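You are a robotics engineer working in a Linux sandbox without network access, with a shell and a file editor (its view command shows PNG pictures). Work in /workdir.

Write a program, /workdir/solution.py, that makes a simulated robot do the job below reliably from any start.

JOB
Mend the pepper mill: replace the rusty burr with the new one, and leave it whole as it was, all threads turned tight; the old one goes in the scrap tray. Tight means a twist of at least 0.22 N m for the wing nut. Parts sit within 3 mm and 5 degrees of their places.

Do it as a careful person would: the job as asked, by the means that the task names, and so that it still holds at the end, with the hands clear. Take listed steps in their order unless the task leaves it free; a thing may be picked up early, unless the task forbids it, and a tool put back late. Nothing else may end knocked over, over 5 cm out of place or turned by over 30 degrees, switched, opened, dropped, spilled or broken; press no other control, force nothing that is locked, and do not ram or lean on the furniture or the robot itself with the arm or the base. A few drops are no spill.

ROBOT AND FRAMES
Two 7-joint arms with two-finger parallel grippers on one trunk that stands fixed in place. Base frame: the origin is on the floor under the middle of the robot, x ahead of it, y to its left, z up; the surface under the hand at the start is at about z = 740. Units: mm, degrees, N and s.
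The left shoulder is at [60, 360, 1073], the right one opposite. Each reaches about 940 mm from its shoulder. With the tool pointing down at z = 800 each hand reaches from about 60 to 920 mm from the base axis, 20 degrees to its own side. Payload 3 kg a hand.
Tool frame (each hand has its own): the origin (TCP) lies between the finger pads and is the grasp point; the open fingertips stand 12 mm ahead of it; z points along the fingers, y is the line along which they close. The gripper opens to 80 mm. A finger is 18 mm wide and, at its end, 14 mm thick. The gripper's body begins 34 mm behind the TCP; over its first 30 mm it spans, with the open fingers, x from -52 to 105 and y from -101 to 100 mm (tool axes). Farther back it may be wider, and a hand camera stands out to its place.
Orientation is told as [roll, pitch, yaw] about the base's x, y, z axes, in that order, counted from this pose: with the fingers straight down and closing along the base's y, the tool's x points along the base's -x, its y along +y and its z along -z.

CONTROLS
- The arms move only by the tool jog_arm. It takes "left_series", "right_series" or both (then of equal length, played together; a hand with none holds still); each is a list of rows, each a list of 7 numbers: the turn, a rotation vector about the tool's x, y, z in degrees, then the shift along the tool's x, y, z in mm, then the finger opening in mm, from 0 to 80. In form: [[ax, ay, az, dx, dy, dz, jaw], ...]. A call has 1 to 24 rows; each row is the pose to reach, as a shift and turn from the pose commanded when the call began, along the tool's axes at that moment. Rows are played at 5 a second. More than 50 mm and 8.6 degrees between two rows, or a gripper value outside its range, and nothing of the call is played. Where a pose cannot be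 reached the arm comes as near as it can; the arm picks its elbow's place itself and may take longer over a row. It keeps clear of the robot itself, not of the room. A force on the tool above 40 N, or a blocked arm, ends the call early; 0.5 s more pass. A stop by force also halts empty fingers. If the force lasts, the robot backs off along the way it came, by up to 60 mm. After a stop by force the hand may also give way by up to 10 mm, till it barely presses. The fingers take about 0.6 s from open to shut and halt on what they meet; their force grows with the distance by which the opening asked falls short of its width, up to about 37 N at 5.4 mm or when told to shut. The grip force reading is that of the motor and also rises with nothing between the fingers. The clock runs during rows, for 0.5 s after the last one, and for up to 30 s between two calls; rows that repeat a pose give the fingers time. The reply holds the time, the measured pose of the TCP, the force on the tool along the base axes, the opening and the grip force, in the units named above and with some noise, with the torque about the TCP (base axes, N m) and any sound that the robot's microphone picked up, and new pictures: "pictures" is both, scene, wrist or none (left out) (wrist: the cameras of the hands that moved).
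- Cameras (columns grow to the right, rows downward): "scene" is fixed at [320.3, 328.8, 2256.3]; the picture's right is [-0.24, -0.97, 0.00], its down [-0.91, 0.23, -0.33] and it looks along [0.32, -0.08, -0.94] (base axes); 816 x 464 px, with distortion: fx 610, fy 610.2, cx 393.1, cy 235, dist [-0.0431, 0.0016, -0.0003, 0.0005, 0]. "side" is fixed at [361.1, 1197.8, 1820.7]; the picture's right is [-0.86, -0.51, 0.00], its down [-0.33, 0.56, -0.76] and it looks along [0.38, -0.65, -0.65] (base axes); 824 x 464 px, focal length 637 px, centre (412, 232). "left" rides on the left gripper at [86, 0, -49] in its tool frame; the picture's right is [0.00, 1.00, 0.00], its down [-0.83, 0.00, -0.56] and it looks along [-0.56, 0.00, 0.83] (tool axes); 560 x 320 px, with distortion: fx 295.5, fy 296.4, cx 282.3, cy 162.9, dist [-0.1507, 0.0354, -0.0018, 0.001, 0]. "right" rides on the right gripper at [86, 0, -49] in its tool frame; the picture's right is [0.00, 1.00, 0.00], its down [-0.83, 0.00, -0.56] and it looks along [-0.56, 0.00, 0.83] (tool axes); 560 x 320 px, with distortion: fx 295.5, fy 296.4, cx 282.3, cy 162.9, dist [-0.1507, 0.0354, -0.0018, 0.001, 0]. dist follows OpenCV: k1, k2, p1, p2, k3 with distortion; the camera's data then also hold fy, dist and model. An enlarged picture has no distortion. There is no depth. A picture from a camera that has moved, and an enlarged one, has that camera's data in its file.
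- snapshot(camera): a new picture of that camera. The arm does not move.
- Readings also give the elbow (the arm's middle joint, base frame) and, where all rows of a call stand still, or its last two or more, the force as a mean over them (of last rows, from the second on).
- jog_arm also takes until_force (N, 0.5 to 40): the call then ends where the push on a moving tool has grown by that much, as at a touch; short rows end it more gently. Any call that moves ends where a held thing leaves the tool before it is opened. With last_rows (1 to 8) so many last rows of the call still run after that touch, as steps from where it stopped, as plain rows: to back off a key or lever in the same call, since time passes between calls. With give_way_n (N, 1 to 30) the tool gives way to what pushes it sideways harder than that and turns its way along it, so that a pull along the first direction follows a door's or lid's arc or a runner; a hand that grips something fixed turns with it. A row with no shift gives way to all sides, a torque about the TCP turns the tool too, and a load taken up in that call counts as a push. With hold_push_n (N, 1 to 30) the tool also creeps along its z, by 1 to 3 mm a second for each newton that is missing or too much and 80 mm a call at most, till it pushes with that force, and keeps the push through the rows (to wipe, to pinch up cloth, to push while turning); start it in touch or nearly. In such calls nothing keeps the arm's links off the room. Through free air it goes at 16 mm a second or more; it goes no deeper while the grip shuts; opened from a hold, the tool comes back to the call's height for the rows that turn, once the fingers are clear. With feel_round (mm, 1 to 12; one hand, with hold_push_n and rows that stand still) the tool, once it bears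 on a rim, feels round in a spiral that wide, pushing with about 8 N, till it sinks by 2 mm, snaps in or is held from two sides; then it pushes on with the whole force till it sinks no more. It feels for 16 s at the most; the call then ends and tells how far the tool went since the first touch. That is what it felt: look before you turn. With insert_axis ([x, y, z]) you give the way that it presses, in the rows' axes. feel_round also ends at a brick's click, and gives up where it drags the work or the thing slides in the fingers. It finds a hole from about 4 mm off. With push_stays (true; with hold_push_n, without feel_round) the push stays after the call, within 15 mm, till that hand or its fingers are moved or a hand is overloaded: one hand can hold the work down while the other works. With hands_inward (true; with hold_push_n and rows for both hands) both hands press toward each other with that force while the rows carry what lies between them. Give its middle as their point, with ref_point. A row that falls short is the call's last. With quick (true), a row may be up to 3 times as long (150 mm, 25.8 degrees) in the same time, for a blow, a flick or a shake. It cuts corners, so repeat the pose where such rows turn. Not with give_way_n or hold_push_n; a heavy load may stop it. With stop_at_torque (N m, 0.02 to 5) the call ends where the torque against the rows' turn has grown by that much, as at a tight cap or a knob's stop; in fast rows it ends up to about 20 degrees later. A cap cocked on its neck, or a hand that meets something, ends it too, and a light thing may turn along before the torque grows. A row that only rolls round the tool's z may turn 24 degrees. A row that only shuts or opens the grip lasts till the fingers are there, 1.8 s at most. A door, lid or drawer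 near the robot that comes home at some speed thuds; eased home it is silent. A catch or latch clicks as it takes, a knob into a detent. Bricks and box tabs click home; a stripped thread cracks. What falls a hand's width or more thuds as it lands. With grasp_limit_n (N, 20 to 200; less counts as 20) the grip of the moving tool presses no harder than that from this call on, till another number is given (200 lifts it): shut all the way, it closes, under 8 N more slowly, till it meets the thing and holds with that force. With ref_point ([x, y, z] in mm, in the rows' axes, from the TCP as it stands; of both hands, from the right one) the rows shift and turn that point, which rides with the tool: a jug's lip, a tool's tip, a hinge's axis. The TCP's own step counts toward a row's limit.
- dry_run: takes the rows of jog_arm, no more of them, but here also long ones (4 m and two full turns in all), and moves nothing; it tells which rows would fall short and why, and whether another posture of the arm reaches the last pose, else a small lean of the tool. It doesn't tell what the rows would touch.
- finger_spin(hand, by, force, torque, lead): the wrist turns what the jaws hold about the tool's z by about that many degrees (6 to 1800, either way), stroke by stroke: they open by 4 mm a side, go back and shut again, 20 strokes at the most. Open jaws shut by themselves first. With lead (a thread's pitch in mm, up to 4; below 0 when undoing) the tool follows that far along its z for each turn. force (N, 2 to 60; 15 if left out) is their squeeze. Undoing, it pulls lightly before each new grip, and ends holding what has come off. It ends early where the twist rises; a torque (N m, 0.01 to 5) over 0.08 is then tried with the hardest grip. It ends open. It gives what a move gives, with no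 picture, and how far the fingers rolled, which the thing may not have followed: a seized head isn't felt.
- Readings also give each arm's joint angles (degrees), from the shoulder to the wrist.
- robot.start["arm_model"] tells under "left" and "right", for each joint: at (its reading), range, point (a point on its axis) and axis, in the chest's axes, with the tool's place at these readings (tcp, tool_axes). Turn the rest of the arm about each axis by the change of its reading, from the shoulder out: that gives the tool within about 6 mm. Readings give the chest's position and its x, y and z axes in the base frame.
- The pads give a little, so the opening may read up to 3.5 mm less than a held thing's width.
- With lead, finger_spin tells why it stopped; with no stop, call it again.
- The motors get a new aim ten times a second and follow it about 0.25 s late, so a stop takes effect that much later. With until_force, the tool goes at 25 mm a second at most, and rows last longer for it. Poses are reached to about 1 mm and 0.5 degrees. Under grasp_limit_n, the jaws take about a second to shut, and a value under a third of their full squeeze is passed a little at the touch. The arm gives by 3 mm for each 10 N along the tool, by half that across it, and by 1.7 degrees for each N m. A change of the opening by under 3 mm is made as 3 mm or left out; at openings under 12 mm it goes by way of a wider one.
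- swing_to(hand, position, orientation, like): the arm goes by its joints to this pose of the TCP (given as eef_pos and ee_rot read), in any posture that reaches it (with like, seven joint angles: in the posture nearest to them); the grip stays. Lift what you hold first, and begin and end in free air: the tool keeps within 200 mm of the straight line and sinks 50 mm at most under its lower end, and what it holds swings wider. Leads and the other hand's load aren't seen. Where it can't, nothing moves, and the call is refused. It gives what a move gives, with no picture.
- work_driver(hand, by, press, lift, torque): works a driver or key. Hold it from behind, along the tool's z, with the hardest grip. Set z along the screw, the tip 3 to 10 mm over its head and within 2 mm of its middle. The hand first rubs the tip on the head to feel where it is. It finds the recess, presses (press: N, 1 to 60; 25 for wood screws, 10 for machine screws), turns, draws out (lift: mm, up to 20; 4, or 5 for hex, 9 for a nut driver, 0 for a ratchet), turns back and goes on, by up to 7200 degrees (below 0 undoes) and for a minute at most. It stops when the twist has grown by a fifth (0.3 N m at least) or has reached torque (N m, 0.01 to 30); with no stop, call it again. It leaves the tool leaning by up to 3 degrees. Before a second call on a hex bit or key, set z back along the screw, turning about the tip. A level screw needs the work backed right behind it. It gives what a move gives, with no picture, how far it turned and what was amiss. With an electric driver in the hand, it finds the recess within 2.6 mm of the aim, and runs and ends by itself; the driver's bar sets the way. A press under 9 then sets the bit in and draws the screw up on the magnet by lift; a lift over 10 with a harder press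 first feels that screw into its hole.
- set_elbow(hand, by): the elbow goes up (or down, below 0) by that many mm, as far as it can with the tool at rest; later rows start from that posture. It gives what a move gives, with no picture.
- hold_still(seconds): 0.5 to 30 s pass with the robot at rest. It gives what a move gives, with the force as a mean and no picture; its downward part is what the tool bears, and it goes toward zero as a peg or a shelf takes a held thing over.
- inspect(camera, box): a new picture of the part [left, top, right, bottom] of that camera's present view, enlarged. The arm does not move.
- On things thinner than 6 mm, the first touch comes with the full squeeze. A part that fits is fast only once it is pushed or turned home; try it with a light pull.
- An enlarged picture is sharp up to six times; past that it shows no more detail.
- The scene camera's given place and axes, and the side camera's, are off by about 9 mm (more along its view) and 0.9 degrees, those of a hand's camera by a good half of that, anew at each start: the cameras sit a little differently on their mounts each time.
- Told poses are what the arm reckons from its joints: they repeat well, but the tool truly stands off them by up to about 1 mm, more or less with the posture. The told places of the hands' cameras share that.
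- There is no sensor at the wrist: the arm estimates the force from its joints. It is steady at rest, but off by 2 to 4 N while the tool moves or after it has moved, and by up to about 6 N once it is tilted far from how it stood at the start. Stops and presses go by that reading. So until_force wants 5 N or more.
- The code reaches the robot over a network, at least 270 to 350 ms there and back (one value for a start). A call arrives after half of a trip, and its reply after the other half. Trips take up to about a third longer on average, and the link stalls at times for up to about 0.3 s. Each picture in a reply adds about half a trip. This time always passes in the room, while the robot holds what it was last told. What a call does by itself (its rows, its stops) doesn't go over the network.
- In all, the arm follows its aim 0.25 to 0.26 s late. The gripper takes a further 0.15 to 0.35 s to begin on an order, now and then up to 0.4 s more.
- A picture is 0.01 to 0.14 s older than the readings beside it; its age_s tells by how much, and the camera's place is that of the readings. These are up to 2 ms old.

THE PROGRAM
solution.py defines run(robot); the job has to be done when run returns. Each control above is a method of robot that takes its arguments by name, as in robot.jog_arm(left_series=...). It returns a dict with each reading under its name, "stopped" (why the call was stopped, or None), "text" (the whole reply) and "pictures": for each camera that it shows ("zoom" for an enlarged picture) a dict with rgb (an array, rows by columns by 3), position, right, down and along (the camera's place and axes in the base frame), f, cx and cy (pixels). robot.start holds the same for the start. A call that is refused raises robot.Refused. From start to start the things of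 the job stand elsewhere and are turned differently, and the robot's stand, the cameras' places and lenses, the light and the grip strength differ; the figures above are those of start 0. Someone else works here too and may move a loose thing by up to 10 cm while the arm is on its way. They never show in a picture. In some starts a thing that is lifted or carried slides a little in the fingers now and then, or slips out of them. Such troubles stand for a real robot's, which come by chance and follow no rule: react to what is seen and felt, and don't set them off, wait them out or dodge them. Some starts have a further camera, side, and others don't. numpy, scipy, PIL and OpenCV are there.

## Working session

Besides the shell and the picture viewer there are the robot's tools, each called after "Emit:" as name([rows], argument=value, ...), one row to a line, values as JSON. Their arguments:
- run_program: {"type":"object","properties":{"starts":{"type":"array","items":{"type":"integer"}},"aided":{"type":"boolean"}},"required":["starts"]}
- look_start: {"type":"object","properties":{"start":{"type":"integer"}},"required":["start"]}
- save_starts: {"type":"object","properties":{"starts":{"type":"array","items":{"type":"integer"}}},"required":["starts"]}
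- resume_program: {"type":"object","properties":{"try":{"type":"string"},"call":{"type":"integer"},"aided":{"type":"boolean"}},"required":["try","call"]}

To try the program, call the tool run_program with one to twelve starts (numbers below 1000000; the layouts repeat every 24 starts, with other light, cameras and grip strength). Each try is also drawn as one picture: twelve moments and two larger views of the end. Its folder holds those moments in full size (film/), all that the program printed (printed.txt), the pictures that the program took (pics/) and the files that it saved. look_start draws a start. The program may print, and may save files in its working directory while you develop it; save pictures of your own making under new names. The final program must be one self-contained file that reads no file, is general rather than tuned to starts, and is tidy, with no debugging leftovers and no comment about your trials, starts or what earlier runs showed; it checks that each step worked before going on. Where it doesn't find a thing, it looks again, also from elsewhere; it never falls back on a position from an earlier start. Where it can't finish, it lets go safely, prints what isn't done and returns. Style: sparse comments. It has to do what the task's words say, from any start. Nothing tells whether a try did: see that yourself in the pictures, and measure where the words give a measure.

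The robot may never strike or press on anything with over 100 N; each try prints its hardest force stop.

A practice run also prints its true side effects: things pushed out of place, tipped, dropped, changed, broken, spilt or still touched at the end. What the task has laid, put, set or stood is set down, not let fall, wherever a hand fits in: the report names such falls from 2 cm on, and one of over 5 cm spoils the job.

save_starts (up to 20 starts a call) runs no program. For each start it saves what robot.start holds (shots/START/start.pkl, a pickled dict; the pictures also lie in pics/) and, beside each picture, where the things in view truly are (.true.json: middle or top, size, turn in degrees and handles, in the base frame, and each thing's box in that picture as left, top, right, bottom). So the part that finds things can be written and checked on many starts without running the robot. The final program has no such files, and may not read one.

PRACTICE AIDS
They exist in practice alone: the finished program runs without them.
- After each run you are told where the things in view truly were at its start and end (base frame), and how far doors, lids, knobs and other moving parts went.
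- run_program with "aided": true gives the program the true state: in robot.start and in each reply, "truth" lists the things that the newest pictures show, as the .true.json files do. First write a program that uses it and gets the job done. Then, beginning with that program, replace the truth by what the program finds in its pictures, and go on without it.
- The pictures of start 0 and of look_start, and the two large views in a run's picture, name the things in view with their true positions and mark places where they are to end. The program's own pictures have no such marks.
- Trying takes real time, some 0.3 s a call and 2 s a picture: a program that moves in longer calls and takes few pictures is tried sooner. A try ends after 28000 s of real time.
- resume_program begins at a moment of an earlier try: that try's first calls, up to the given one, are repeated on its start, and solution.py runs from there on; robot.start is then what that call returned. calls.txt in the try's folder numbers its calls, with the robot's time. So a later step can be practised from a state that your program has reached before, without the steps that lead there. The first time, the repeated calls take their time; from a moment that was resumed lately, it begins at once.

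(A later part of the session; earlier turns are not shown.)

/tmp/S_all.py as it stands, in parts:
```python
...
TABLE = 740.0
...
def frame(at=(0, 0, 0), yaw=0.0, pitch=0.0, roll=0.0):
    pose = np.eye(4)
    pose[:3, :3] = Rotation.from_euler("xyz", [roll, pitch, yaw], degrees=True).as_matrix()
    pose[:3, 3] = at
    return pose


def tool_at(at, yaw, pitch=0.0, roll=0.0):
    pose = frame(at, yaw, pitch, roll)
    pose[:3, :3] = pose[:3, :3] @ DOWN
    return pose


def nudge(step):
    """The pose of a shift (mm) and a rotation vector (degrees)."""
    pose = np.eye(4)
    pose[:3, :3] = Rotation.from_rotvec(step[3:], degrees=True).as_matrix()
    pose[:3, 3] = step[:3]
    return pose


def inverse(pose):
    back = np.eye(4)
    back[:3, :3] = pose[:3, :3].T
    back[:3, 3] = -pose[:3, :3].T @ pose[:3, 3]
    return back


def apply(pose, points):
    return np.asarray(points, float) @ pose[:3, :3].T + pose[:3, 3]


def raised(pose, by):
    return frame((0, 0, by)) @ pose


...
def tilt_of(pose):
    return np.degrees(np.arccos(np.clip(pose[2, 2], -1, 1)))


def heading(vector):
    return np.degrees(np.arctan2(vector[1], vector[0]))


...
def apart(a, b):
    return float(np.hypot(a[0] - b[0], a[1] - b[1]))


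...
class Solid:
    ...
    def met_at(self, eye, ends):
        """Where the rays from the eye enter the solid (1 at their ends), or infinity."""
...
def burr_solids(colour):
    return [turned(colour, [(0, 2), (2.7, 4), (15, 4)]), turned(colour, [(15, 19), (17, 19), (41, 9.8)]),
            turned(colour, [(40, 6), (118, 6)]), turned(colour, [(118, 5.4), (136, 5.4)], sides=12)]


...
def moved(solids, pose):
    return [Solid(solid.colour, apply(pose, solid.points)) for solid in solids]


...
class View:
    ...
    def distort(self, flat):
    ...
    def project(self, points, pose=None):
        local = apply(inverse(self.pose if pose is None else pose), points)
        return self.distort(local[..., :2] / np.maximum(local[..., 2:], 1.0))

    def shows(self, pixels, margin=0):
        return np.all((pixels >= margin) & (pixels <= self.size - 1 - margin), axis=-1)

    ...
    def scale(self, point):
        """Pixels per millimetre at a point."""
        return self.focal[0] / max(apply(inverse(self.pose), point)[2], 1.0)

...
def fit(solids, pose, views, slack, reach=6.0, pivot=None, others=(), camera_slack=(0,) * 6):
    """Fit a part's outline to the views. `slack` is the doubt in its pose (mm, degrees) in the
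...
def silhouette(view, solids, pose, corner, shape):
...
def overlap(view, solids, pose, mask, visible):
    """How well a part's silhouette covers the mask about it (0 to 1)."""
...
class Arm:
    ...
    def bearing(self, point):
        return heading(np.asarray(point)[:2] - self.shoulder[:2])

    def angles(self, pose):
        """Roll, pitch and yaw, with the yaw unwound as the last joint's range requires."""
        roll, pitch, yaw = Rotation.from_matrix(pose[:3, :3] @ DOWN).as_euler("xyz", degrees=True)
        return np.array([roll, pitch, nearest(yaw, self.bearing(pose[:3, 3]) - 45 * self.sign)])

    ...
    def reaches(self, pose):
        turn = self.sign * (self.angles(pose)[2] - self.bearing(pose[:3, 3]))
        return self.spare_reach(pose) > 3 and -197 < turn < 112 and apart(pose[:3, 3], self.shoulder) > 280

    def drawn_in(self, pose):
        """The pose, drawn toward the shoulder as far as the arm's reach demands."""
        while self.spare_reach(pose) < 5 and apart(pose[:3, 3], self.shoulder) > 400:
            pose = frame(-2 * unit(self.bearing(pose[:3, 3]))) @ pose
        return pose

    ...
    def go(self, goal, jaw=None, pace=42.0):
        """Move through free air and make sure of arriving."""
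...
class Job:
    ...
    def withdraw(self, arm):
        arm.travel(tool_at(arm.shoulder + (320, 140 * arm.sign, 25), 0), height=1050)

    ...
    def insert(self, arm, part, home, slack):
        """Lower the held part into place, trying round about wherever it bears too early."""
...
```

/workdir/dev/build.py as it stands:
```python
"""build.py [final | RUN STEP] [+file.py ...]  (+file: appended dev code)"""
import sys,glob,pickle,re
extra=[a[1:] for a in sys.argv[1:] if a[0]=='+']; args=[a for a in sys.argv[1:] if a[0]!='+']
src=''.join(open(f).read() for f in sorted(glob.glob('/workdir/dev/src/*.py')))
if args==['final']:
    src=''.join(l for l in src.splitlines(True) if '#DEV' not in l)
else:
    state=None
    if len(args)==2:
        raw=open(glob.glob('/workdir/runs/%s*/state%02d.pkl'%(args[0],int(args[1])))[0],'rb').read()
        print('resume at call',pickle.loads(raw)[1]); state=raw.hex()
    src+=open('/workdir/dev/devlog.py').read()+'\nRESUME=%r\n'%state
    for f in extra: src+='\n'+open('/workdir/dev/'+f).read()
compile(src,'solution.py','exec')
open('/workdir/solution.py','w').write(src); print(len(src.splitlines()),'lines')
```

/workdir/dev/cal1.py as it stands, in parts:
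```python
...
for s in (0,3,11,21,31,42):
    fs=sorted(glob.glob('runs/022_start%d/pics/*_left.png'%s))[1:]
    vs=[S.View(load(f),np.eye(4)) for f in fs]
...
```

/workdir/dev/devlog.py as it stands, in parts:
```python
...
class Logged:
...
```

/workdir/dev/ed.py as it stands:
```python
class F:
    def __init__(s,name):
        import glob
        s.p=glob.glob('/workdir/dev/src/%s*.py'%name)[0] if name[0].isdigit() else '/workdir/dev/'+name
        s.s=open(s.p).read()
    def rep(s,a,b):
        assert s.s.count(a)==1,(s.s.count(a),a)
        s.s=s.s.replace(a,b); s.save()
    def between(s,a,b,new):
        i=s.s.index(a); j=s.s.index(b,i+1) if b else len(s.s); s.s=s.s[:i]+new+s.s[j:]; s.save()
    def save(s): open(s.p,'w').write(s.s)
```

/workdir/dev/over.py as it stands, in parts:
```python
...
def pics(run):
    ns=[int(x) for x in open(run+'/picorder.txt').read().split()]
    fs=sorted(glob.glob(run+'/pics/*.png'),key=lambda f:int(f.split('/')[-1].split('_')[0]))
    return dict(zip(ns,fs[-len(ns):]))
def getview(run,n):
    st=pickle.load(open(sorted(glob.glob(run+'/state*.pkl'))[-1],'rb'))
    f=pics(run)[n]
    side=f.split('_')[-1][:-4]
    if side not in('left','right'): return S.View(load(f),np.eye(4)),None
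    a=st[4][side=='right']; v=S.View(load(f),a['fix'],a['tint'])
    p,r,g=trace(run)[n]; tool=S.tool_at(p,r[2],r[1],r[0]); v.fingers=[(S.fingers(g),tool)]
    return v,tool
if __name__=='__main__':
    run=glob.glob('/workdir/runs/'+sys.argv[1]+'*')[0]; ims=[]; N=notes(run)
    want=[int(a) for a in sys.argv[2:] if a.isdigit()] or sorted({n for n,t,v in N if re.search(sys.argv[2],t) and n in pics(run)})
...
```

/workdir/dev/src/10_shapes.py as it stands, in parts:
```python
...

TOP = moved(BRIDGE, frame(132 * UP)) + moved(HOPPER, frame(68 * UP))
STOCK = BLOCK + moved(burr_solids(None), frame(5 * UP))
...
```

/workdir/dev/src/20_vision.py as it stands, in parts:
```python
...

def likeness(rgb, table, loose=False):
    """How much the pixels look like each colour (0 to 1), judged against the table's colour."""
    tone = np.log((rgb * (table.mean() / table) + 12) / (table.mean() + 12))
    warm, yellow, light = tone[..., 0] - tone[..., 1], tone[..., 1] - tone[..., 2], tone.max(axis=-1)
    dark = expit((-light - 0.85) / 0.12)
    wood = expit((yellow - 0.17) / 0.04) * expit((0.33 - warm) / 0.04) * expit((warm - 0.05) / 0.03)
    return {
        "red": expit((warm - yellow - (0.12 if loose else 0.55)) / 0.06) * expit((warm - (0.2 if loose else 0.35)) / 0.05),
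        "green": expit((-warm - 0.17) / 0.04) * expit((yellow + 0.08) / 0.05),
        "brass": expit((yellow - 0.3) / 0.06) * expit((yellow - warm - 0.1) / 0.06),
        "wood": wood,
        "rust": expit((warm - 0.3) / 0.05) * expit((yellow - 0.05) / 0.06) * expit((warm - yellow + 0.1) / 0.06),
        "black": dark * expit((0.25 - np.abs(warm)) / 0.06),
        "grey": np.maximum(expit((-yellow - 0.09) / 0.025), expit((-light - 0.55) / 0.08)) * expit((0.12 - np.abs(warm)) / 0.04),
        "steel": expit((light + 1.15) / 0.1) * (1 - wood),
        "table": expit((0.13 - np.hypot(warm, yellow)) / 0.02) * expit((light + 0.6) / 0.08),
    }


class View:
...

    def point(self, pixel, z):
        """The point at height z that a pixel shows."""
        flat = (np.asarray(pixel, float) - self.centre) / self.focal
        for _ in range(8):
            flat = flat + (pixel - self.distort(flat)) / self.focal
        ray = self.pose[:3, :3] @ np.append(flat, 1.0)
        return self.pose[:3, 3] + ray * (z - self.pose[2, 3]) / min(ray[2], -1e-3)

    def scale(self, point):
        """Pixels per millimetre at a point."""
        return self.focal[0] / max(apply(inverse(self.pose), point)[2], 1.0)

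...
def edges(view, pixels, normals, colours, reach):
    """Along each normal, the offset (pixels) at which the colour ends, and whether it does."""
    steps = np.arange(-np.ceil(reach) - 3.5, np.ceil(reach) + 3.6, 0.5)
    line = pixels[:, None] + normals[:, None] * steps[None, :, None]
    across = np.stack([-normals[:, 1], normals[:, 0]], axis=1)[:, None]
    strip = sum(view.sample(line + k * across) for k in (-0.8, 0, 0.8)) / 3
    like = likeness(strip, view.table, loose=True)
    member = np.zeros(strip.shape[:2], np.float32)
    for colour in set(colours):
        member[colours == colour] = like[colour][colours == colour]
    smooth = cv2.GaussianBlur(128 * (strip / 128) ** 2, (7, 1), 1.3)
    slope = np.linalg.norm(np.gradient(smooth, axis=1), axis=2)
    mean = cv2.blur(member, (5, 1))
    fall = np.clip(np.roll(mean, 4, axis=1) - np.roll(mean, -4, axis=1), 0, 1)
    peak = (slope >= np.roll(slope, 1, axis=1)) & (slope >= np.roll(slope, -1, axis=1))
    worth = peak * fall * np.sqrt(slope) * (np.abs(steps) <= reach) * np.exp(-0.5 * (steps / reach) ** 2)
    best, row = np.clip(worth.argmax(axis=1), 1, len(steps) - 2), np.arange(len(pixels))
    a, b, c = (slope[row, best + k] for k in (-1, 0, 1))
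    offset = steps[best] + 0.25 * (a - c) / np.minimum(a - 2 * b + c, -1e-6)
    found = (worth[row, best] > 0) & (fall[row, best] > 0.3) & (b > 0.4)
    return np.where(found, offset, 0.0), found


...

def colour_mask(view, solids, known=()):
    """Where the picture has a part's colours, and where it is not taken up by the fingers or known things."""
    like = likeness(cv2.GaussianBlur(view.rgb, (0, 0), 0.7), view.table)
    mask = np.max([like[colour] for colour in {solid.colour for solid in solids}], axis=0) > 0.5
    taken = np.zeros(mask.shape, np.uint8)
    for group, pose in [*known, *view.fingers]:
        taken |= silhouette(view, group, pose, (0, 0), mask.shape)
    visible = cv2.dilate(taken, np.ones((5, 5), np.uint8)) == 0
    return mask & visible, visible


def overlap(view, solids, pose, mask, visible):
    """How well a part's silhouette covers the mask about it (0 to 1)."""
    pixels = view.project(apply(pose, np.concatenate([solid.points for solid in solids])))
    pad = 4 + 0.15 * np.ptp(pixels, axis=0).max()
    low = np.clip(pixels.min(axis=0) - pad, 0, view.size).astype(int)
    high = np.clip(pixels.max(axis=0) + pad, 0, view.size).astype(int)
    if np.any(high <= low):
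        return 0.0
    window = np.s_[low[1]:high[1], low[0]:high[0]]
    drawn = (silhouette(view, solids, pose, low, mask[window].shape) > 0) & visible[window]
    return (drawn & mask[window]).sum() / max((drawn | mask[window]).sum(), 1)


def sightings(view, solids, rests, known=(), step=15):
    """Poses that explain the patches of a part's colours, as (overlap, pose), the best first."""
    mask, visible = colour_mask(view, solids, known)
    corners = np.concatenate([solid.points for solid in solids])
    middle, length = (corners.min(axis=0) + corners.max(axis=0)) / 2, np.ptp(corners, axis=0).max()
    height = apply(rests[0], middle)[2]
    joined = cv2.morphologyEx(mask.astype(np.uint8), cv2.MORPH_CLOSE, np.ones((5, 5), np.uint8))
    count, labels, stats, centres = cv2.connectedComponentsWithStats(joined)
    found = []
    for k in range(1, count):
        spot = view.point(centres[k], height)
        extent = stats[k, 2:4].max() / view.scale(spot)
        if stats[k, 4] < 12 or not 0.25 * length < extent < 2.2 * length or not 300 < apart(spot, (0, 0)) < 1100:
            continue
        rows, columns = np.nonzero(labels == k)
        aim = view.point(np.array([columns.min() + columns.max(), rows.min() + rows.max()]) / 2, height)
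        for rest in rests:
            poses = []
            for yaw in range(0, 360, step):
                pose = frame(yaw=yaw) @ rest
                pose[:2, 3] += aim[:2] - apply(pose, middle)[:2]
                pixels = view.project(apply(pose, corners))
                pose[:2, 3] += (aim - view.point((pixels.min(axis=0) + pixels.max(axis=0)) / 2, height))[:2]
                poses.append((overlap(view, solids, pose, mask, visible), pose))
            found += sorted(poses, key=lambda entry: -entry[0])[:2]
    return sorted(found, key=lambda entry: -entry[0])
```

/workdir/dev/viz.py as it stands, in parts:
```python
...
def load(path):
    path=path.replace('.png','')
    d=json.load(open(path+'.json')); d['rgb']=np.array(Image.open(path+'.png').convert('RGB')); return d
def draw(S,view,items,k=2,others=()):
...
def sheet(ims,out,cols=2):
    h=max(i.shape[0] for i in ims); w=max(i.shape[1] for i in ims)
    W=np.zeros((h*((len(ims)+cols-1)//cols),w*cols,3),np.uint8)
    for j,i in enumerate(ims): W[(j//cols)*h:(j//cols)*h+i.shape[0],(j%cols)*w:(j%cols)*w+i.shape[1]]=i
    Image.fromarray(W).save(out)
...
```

View /tmp/m1.png

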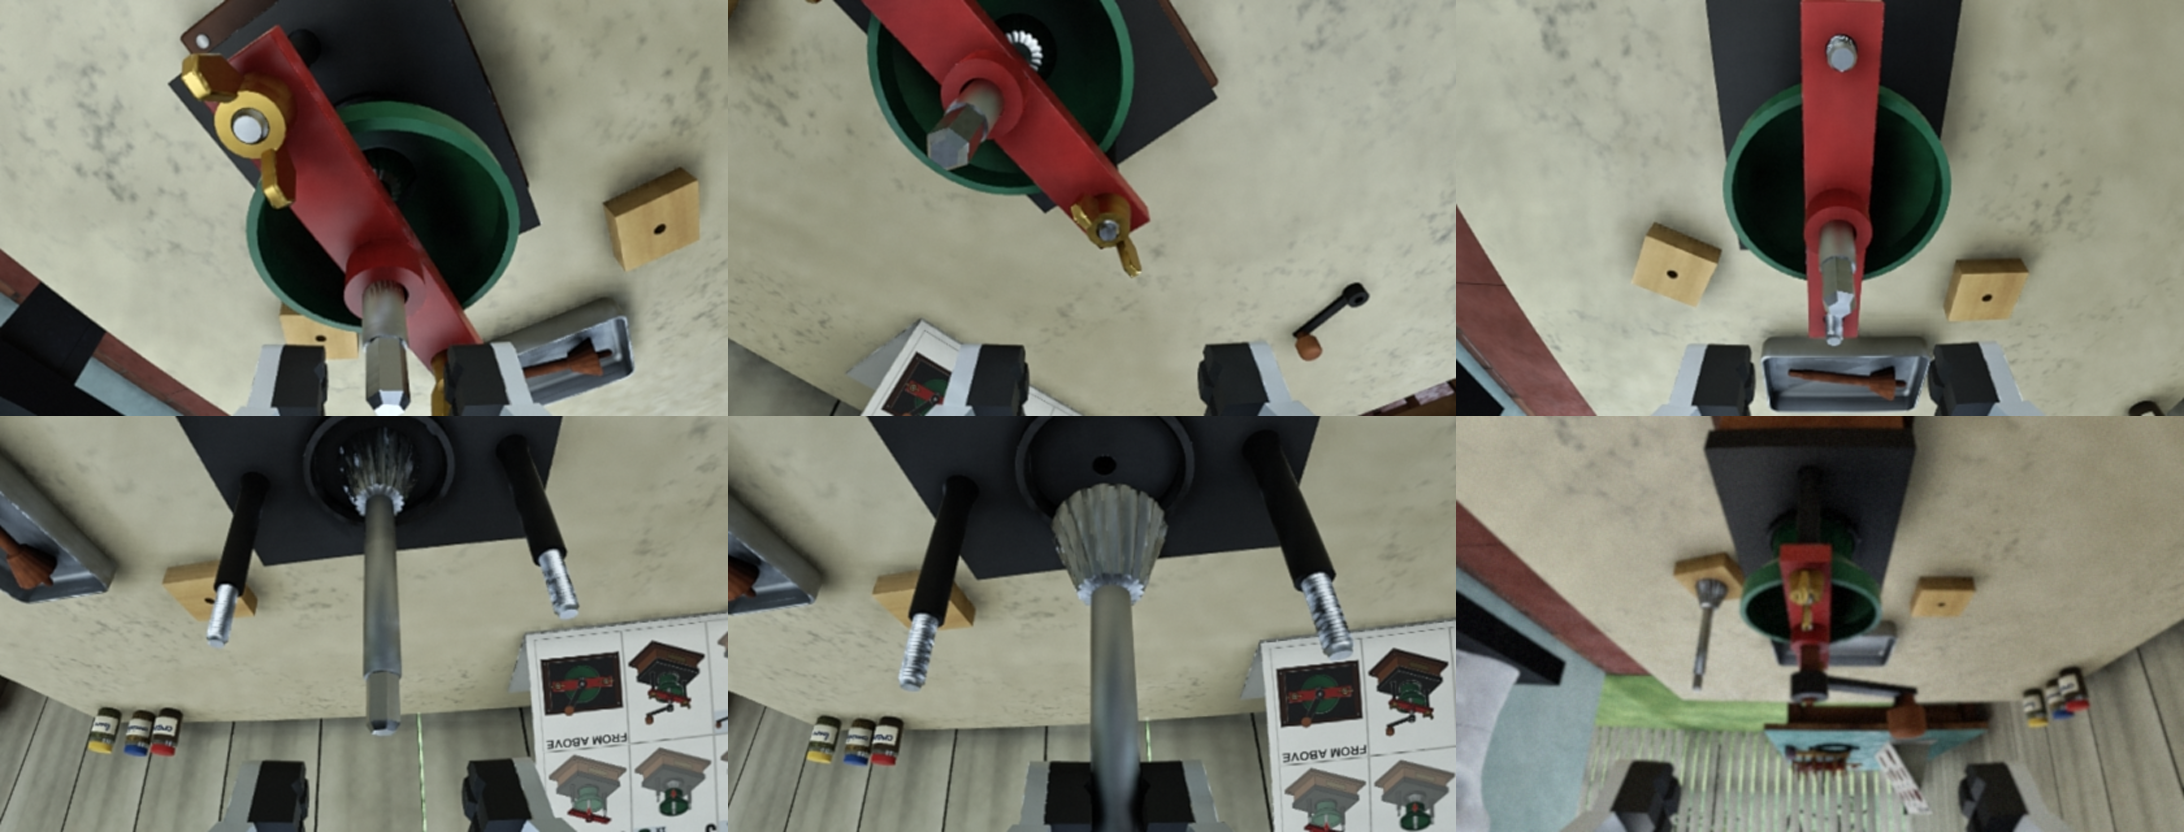

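```bash
cd /workdir; cp -r dev/src dev/src_v1; python - <<'E'
import sys; sys.path.insert(0,'dev')
from ed import F
f=F('20')
f.rep('''        "steel": expit((light + 1.15) / 0.1) * (1 - wood),
''','''        "steel": np.maximum(expit((-yellow - 0.08) / 0.02), expit((-light - 0.24) / 0.04) * expit((0.08 - yellow) / 0.03))
                 * expit((0.12 - np.abs(warm)) / 0.04) * expit((light + 1.1) / 0.08),
''')
f.rep('''    wood = expit((yellow - 0.17) / 0.04) * expit((0.33 - warm) / 0.04) * expit((warm - 0.05) / 0.03)
''','')
f.rep('''        "wood": wood,
''','''        "wood": expit((yellow - 0.17) / 0.04) * expit((0.33 - warm) / 0.04) * expit((warm - 0.05) / 0.03),
''')
f.rep('''    dark = expit((-light - 0.85) / 0.12)
''','')
f.rep('''"black": dark * expit(''','''"black": expit((-light - 0.85) / 0.12) * expit(''')
f.between('''    def point(self, pixel, z):''','''    def scale(self''','''    def rays(self, pixels):
        """The lines of sight of pixels, in the base frame, one unit deep."""
        flat = (np.asarray(pixels, float) - self.centre) / self.focal
        for _ in range(6):
            flat = flat + (pixels - self.distort(flat)) / self.focal
        return flat @ self.pose[:3, :2].T + self.pose[:3, 2]

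    def point(self, pixel, z):
        """The point at height z that a pixel shows."""
        ray = self.rays(pixel)
        return self.pose[:3, 3] + ray * (z - self.pose[2, 3]) / min(ray[2], -1e-3)

    def depth(self, point):
        return max((point - self.pose[:3, 3]) @ self.pose[:3, 2], 1.0)

''')
f.rep('''self.focal[0] / max(apply(inverse(self.pose), point)[2], 1.0)''','''self.focal[0] / self.depth(point)''')
f.rep('''    like = likeness(strip, view.table, loose=True)
''','''    like = likeness(strip, view.table, loose=True)
    # Steel mirrors its surroundings, so only its contrast with the background tells where it ends.
    contrast = np.log((strip + 20) / (strip[:, -4:].mean(axis=1, keepdims=True) + 20))
    like["steel"] = expit((np.linalg.norm(contrast, axis=2) + 2 * np.ptp(contrast, axis=2) - 0.3) / 0.07)
''')
f.between('def colour_mask(','def overlap(','''def backdrop(view, known):
    """For each pixel, the depth and the colour of the nearest known thing."""
    depth, colours = np.full(view.rgb.shape[:2], np.inf), np.full(view.rgb.shape[:2], "table", object)
    for solids, pose in [*known, *view.fingers]:
        back, eye = inverse(pose), view.pose[:3, 3]
        for solid in solids:
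            rows, columns = np.nonzero(silhouette(view, [solid], pose, (0, 0), depth.shape))
            met = solid.met_at(apply(back, eye), apply(back, eye + view.rays(np.stack([columns, rows], axis=1))))
            nearer = met < depth[rows, columns]
            depth[rows[nearer], columns[nearer]], colours[rows[nearer], columns[nearer]] = met[nearer], solid.colour
    return depth, colours


def colour_mask(view, solids, known=(), clear_from=np.inf):
    """Where the picture has a part's colours, and where it could show them. Known things hide the part,
    unless they lie beyond the depth `clear_from` and its colour stands out against theirs."""
    rgb = cv2.GaussianBlur(view.rgb, (0, 0), 0.7)
    bare = likeness(rgb, view.table)["table"].astype(np.float32)
    shade = (cv2.blur(bare * rgb.mean(axis=2) / view.table.mean(), (81, 81)) + 0.02) / (cv2.blur(bare, (81, 81)) + 0.02)
    like = likeness(rgb / shade[..., None], view.table)
    depth, behind = backdrop(view, known)
    mask, visible = np.zeros(depth.shape, bool), np.ones(depth.shape, bool)
    for colour in {solid.colour for solid in solids}:
        stands_out = np.any([behind == other for other in ("table", *CONTRASTS.get(colour, ()))], axis=0)
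        shown = cv2.erode((stands_out & (depth >= clear_from)).astype(np.uint8), np.ones((5, 5), np.uint8)) > 0
        mask |= shown & (like[colour] > 0.5)
        visible &= shown
    return mask, visible | mask


''')
f.rep('''def likeness(''','''CONTRASTS = {"brass": ("black", "red", "green", "grey"), "red": ("black", "green", "grey", "wood", "steel"),
             "green": ("black", "red", "grey", "wood", "rust", "steel"), "rust": ("black", "green", "grey"),
             "black": ("red", "wood"), "steel": ("black", "wood")}


def likeness(''')
f.between('def sightings(',None,'''def blobs(mask):
    """The pixels (column, row) of each patch of a mask."""
    joined = cv2.morphologyEx(mask.astype(np.uint8), cv2.MORPH_CLOSE, np.ones((5, 5), np.uint8))
    count, labels, stats, _ = cv2.connectedComponentsWithStats(joined)
    return [np.argwhere(labels == k)[:, ::-1] for k in range(1, count) if stats[k, 4] >= 12]


def in_front(spot):
    return spot[0] > 330 and apart(spot, (0, 0)) < 1100


def sightings(view, solids, known=()):
    """Poses upright on the table that explain the patches of a thing's colours, as (overlap, pose), the best first."""
    mask, visible = colour_mask(view, solids, known)
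    corners = corners_of(solids)
    middle, length = middle_of(solids), length_of(solids)
    found = []
    for pixels in blobs(mask):
        aim = view.point((pixels.min(axis=0) + pixels.max(axis=0)) / 2, TABLE + middle[2])
        if in_front(aim) and 0.25 < np.ptp(pixels, axis=0).max() / view.scale(aim) / length < 2.2:
            poses = []
            for yaw in range(0, 180, 15):
                pose = frame(aim, yaw) @ frame(-middle)
                drawn = view.project(apply(pose, corners))
                pose[:3, 3] += aim - view.point((drawn.min(axis=0) + drawn.max(axis=0)) / 2, aim[2])
                poses.append((overlap(view, solids, pose, mask, visible), pose))
            found.append(max(poses, key=lambda entry: entry[0]))
    return sorted(found, key=lambda entry: -entry[0])


def patches(view, solids, known):
    """Spots at which the picture may show a part, however it lies, as (promise, spot)."""
    depth, found, length = backdrop(view, known)[0], [], length_of(solids)
    for pixels in blobs(colour_mask(view, solids, known, 0)[0]):
        centre = pixels.mean(axis=0)
        ground = min(view.depth(view.point(centre, TABLE)), np.median(depth[pixels[:, 1], pixels[:, 0]]))
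        spot = view.pose[:3, 3] + view.rays(centre) * (ground - 0.15 * length)
        pose = frame(spot, heading(view.pose[:3, 0]), roll=60) @ frame(-middle_of(solids))
        area = len(pixels) / max(silhouette(view, solids, pose, (0, 0), depth.shape).sum(), 1)
        if in_front(spot) and 0.15 < area < 3 and np.ptp(pixels, axis=0).max() < 2 * length * view.scale(spot):
            found.append((min(area, 1 / area), spot))
    return found


def best_guesses(solids, views, known, spot):
    """Poses of any attitude near a spot whose silhouettes cover the part's colours in all views, as (overlap, pose)."""
    middle, length, corners = middle_of(solids), length_of(solids), corners_of(solids)
    windows, square, target = [], 0.02 * np.eye(3), 0.02 * spot
    for view in views:
        mask, visible = colour_mask(view, solids, known, view.depth(spot) - 0.4 * length)
        centre, radius = view.project(spot), (0.7 * length + 25) * view.scale(spot)
        near = [pixels for pixels in blobs(mask) if np.linalg.norm(pixels.mean(axis=0) - centre) < radius]
        if near:
            pixels = np.concatenate([blob for blob in near if len(blob) > 0.15 * max(map(len, near))])
            ray = view.rays((pixels.min(axis=0) + pixels.max(axis=0)) / 2)
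            across = np.eye(3) - np.outer(ray, ray) / (ray @ ray)
            square, target = square + across, target + across @ view.pose[:3, 3]
        low, high = (np.clip(centre + side * 1.3 * radius, 0, view.size).astype(int) for side in (-1, 1))
        window = np.s_[low[1]:high[1], low[0]:high[0]]
        if mask[window].size:
            windows.append((view, low, mask[window], visible[window]))

    def rated(pose):
        pose = raised(pose, max(TABLE - apply(pose, corners)[:, 2].min(), 0))
        shared, covered = 0, 1
        for view, low, mask, visible in windows:
            drawn = (silhouette(view, solids, pose, low, mask.shape) > 0) & visible
            shared, covered = shared + np.count_nonzero(drawn & mask), covered + np.count_nonzero(drawn | mask)
        return shared / covered, pose

    def stirred(entry, by):
        pivot = frame(apply(entry[1], middle))
        step = nudge(by * chance.normal(size=6) * np.repeat([0.07 * length, 12], 3))
        return max(entry, rated(pivot @ step @ inverse(pivot) @ entry[1]), key=lambda trial: trial[0])

    chance, centre = np.random.default_rng(0), np.linalg.solve(square, target)
    guesses = [rated(frame(centre, yaw, pitch, roll) @ frame(-middle))
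               for yaw in range(0, 360, 20) for pitch in (-60, -30, 0, 30, 60) for roll in range(0, 360, 45)]
    for keep, by in ((40, 1.0), (14, 0.5), (5, 0.25)):
        guesses = sorted(guesses, key=lambda entry: -entry[0])[:keep]
        for _ in range(500 // keep):
            guesses = [stirred(entry, by * chance.random()) for entry in guesses]
    return sorted(guesses, key=lambda entry: -entry[0])
''')
f=F('10')
f.rep('''TOP = moved(''','''def corners_of(solids):
    return np.concatenate([solid.points for solid in solids])


def middle_of(solids):
    return (corners_of(solids).min(axis=0) + corners_of(solids).max(axis=0)) / 2


def length_of(solids):
    return np.ptp(corners_of(solids), axis=0).max()


TOP = moved(''')
f=F('20')
f.rep("apply(pose, np.concatenate([solid.points for solid in solids]))","apply(pose, corners_of(solids))")
E
cat > dev/t_find.py <<'E'
import sys,time; sys.path.insert(0,'/workdir/dev')
from over import *
def test(run,ns,solids,extra=[]):
    run='/workdir/runs/'+run
    st=pickle.load(open(sorted(glob.glob(run+'/state*.pkl'))[-1],'rb'))
    known=[(S.BASE,st[2]['mill']),(S.TRAY,st[2]['tray']),(S.BLOCK,st[2]['block'])]
    for sol,p in zip([S.CRANK,S.NUT,S.NUT,S.BRIDGE,S.HOPPER,S.burr_solids('rust'),S.burr_solids('steel')],st[3]):
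        known.append((sol,p['pose']))
    known=[k for i,k in enumerate(known) if i-3 not in extra]
    views=[getview(run,n)[0] for n in ns]
    t=time.time(); P=sorted(S.patches(views[0],solids,known),key=lambda e:-e[0]); print(run,[(round(a,2),b.round()) for a,b in P[:4]],round(time.time()-t,1))
    t=time.time(); G=S.best_guesses(solids,views,known,P[0][1]); print(round(time.time()-t,1),'s')
    out=[]
    for sc,pose in G:
        p2,share=S.fit(solids,pose,views,(4,4,4,8,8,8),reach=5,pivot=S.frame(S.apply(pose,S.middle_of(solids))),others=known)
        print('  %.2f'%sc,S.apply(pose,S.middle_of(solids)).round(1),'tilt %.0f'%S.tilt_of(pose),'-> %.2f'%share,S.apply(p2,S.middle_of(solids)).round(1),'tilt %.1f'%S.tilt_of(p2),'low %.1f'%S.apply(p2,S.corners_of(solids))[:,2].min())
        out.append((share,p2))
    best=max(out,key=lambda e:e[0])[1]; ims=[]
    for v in views:
        m=S.colour_mask(v,solids,known,0)[0]; c=v.project(S.apply(best,S.middle_of(solids))); x,y=np.clip(c-(90,80),0,v.size-(180,160)).astype(int)
        im=draw(S,v,[(solids,best)],2); ims+= [im[2*y:2*y+320,2*x:2*x+360], cv2.resize(np.dstack([m*255]*3).astype(np.uint8)[y:y+160,x:x+180],None,fx=2,fy=2)]
    return ims
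if __name__=='__main__':
    ims=[]
    for run in ('029_start1','030_start1','030_start2'):
        P=pics('/workdir/runs/'+run); ns=[n for n in sorted(P) if P[n].endswith('left.png')][-3:]
        ims+=test(run,ns,S.burr_solids('steel'),[6])
    P=pics('/workdir/runs/028_start6'); print([n for n in sorted(P)][10:20])
    ims+=test('028_start6',[86,88,96],S.CRANK,[0])
    sheet(ims,'/tmp/m1.png',6)
E
python dev/t_find.py
```

```text
/workdir/runs/029_start1 [(np.float64(0.72), array([457., 229., 760.])), (np.float64(0.71), array([747., 101., 829.])), (np.float64(0.55), array([703., 400., 760.])), (np.float64(0.17), array([843., 199., 829.]))] 0.2
1.9 s
  0.07 [480.  266.2 808.1] tilt 133 -> 0.26 [479.1 265.  807.8] tilt 131.2 low 759.1
  0.07 [484.5 271.2 810.7] tilt 135 -> 0.22 [483.  270.6 811. ] tilt 134.4 low 759.5
  0.07 [485.9 266.8 807.9] tilt 128 -> 0.32 [485.2 268.8 807.5] tilt 123.8 low 765.2
  0.07 [484.8 271.5 811.6] tilt 128 -> 0.21 [482.6 270.5 810.5] tilt 131.8 low 761.1
  0.07 [488.3 270.2 808.6] tilt 118 -> 0.16 [487.2 268.8 807.3] tilt 122.5 low 766.2
/workdir/runs/030_start1 [(np.float64(0.87), array([706., 445., 758.]))] 0.1
2.0 s
  0.71 [728.8 446.  753.1] tilt 97 -> 0.73 [728.2 445.8 753.7] tilt 97.8 low 739.1
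  0.71 [729.  445.7 753.5] tilt 97 -> 0.75 [728.2 445.8 753.7] tilt 97.8 low 739.2
  0.70 [728.7 446.3 753.8] tilt 97 -> 0.75 [728.2 445.8 753.7] tilt 97.8 low 739.3
  0.70 [729.8 445.9 753.4] tilt 96 -> 0.75 [728.2 445.8 753.7] tilt 97.8 low 739.3
  0.70 [729.  445.2 753.5] tilt 97 -> 0.75 [728.2 445.8 753.8] tilt 97.8 low 739.2
/workdir/runs/030_start2 [(np.float64(0.99), array([711., 447., 758.]))] 0.2
2.3 s
  0.66 [730.2 447.4 753.4] tilt 97 -> 0.77 [730.2 447.4 752.8] tilt 97.4 low 738.8
  0.66 [729.5 447.4 753.2] tilt 97 -> 0.77 [730.2 447.4 752.9] tilt 97.4 low 738.9
  0.66 [731.  447.1 753.3] tilt 96 -> 0.77 [730.2 447.3 752.8] tilt 97.4 low 738.7
  0.65 [730.2 447.8 753.7] tilt 97 -> 0.77 [730.2 447.4 752.9] tilt 97.3 low 738.9
  0.63 [732.9 446.7 753.6] tilt 97 -> 0.76 [730.3 447.3 752.8] tilt 97.3 low 738.8
[30, 33, 43, 48, 50, 52, 56, 60, 62, 64]
/workdir/runs/028_start6 [(np.float64(0.98), array([653., 436., 752.])), (np.float64(0.81), array([761., 209., 777.]))] 0.2
2.2 s
  0.74 [648.1 443.  753.1] tilt 88 -> 0.91 [650.1 442.3 752. ] tilt 90.9 low 739.5
  0.66 [648.2 440.6 757.2] tilt 57 -> 0.92 [649.6 442.3 753.3] tilt 83.5 low 740.3
  0.64 [647.2 440.3 758.8] tilt 54 -> 0.93 [649.4 442.3 753.6] tilt 82.1 low 740.4
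  0.57 [648.9 441.  753.2] tilt 123 -> 0.52 [650.3 442.  750.8] tilt 129.5 low 737.0
  0.52 [647.8 440.1 759.6] tilt 48 -> 0.28 [646.2 439.5 760.1] tilt 46.6 low 741.7
```

View /tmp/m1.png

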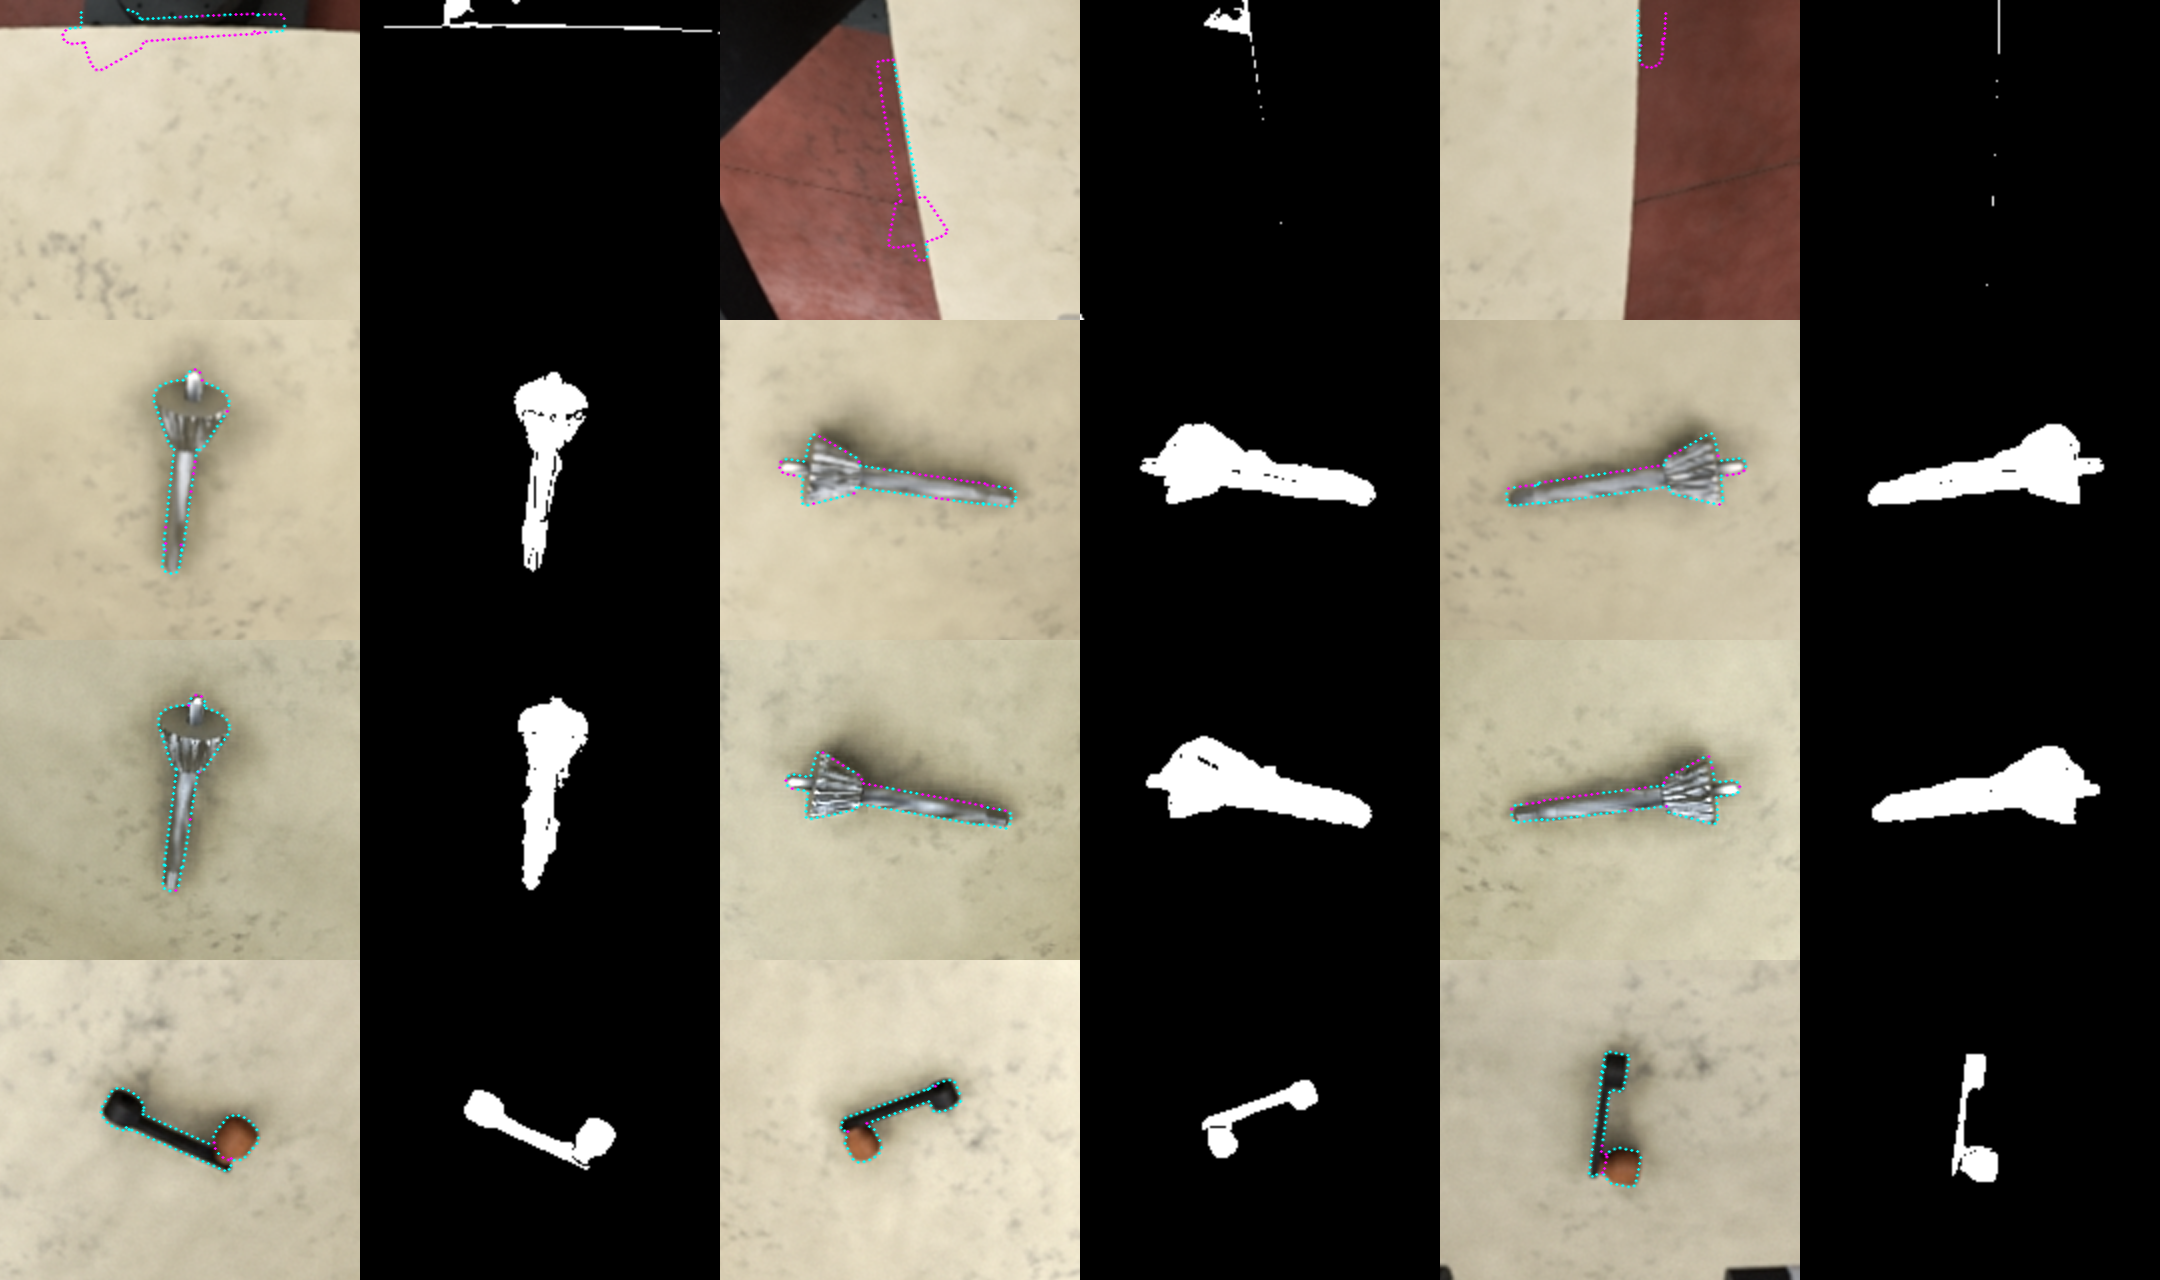

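```bash
cd /workdir; cat > dev/expB.py <<'E'
def run(robot):
    robot = Logged(robot)
    job = Job(robot)
    rng = np.random.default_rng(1)
    out = []
    for arm in (job.left, job.right):
        arm.go(tool_at((600, 300 * arm.sign, 1000), 0))
        n = 0
        while n < (420 if arm.sign > 0 else 180):
            at = np.array([rng.uniform(520, 900), arm.sign * rng.uniform(-100, 650), rng.choice([756, 756, 800, 870])])
            yaw, pitch = arm.bearing(at) + arm.sign * rng.uniform(-200, 115), rng.uniform(-60, 60)
            goal = tool_at(at, yaw, pitch)
            if not arm.reaches(goal):
                continue
            n += 1
            start, rows = arm.pose, []
            top = arm.drawn_in(raised(goal, 990 - at[2]))
            for a, b, k in ((start, top, 10), (top, goal, 5)):
                for share in np.arange(1, k + 1) / k:
                    r, p, y = arm.angles(a) + share * (arm.angles(b) - arm.angles(a))
                    step = inverse(start) @ tool_at(a[:3, 3] + share * (b - a)[:3, 3], y, p, r)
                    rows.append([float(x) for x in (*Rotation.from_matrix(step[:3, :3]).as_rotvec(degrees=True), *step[:3, 3], 40)])
            try:
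                text = robot.dry_run(**{arm.side + "_series": rows})["text"]
            except robot.Refused as e:
                text = "REFUSED " + str(e)
            out.append((arm.sign, at, yaw, pitch, text.split("truth")[0][:300]))
        job.withdraw(arm)
    pickle.dump(out, open("dry.pkl", "wb"))
E
python dev/build.py +expB.py
```

```text
1325 lines
```

Emit:
run_program(starts=[4], aided=true)

```text
start 4: the program ran to its end; ended at 230 s after 606 calls; force stops 0; side effects: none; picture: runs/031_start4/film.png
truly, at the start (base frame, mm): burr middle [662.0, -29.0, 813.0], turned -118.0 degrees; green hopper middle [800.0, 120.0, 840.0], turned -90.0 degrees; red bridge middle [800.0, 120.0, 883.0], turned -90.0 degrees; crank middle [833.0, 101.0, 927.0], turned -30.0 degrees; wing nut middle [800.0, 180.0, 892.0], turned -90.0 degrees; wing nut middle [800.0, 60.0, 892.0], turned -90.0 degrees; rusty burr middle [800.0, 120.0, 861.0], turned -90.0 degrees; scrap tray top [820.0, -195.0, 744.0], turned -90.0 degrees; spindle block middle [662.0, -29.0, 750.0], turned -118.0 degrees; scrap tray middle [820.0, -195.0, 754.0], turned -90.0 degrees
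truly, at the end (base frame, mm): burr middle [662.0, -29.0, 813.0], turned -118.0 degrees; green hopper middle [800.0, 120.0, 840.0], turned -90.0 degrees; red bridge middle [800.0, 120.0, 883.0], turned -90.0 degrees; crank middle [833.0, 101.0, 927.0], turned -30.0 degrees; wing nut middle [800.0, 180.0, 892.0], turned -90.0 degrees; wing nut middle [800.0, 60.0, 892.0], turned -90.0 degrees; rusty burr middle [800.0, 120.0, 861.0], turned -90.0 degrees; scrap tray top [820.0, -195.0, 744.0], turned -90.0 degrees
```

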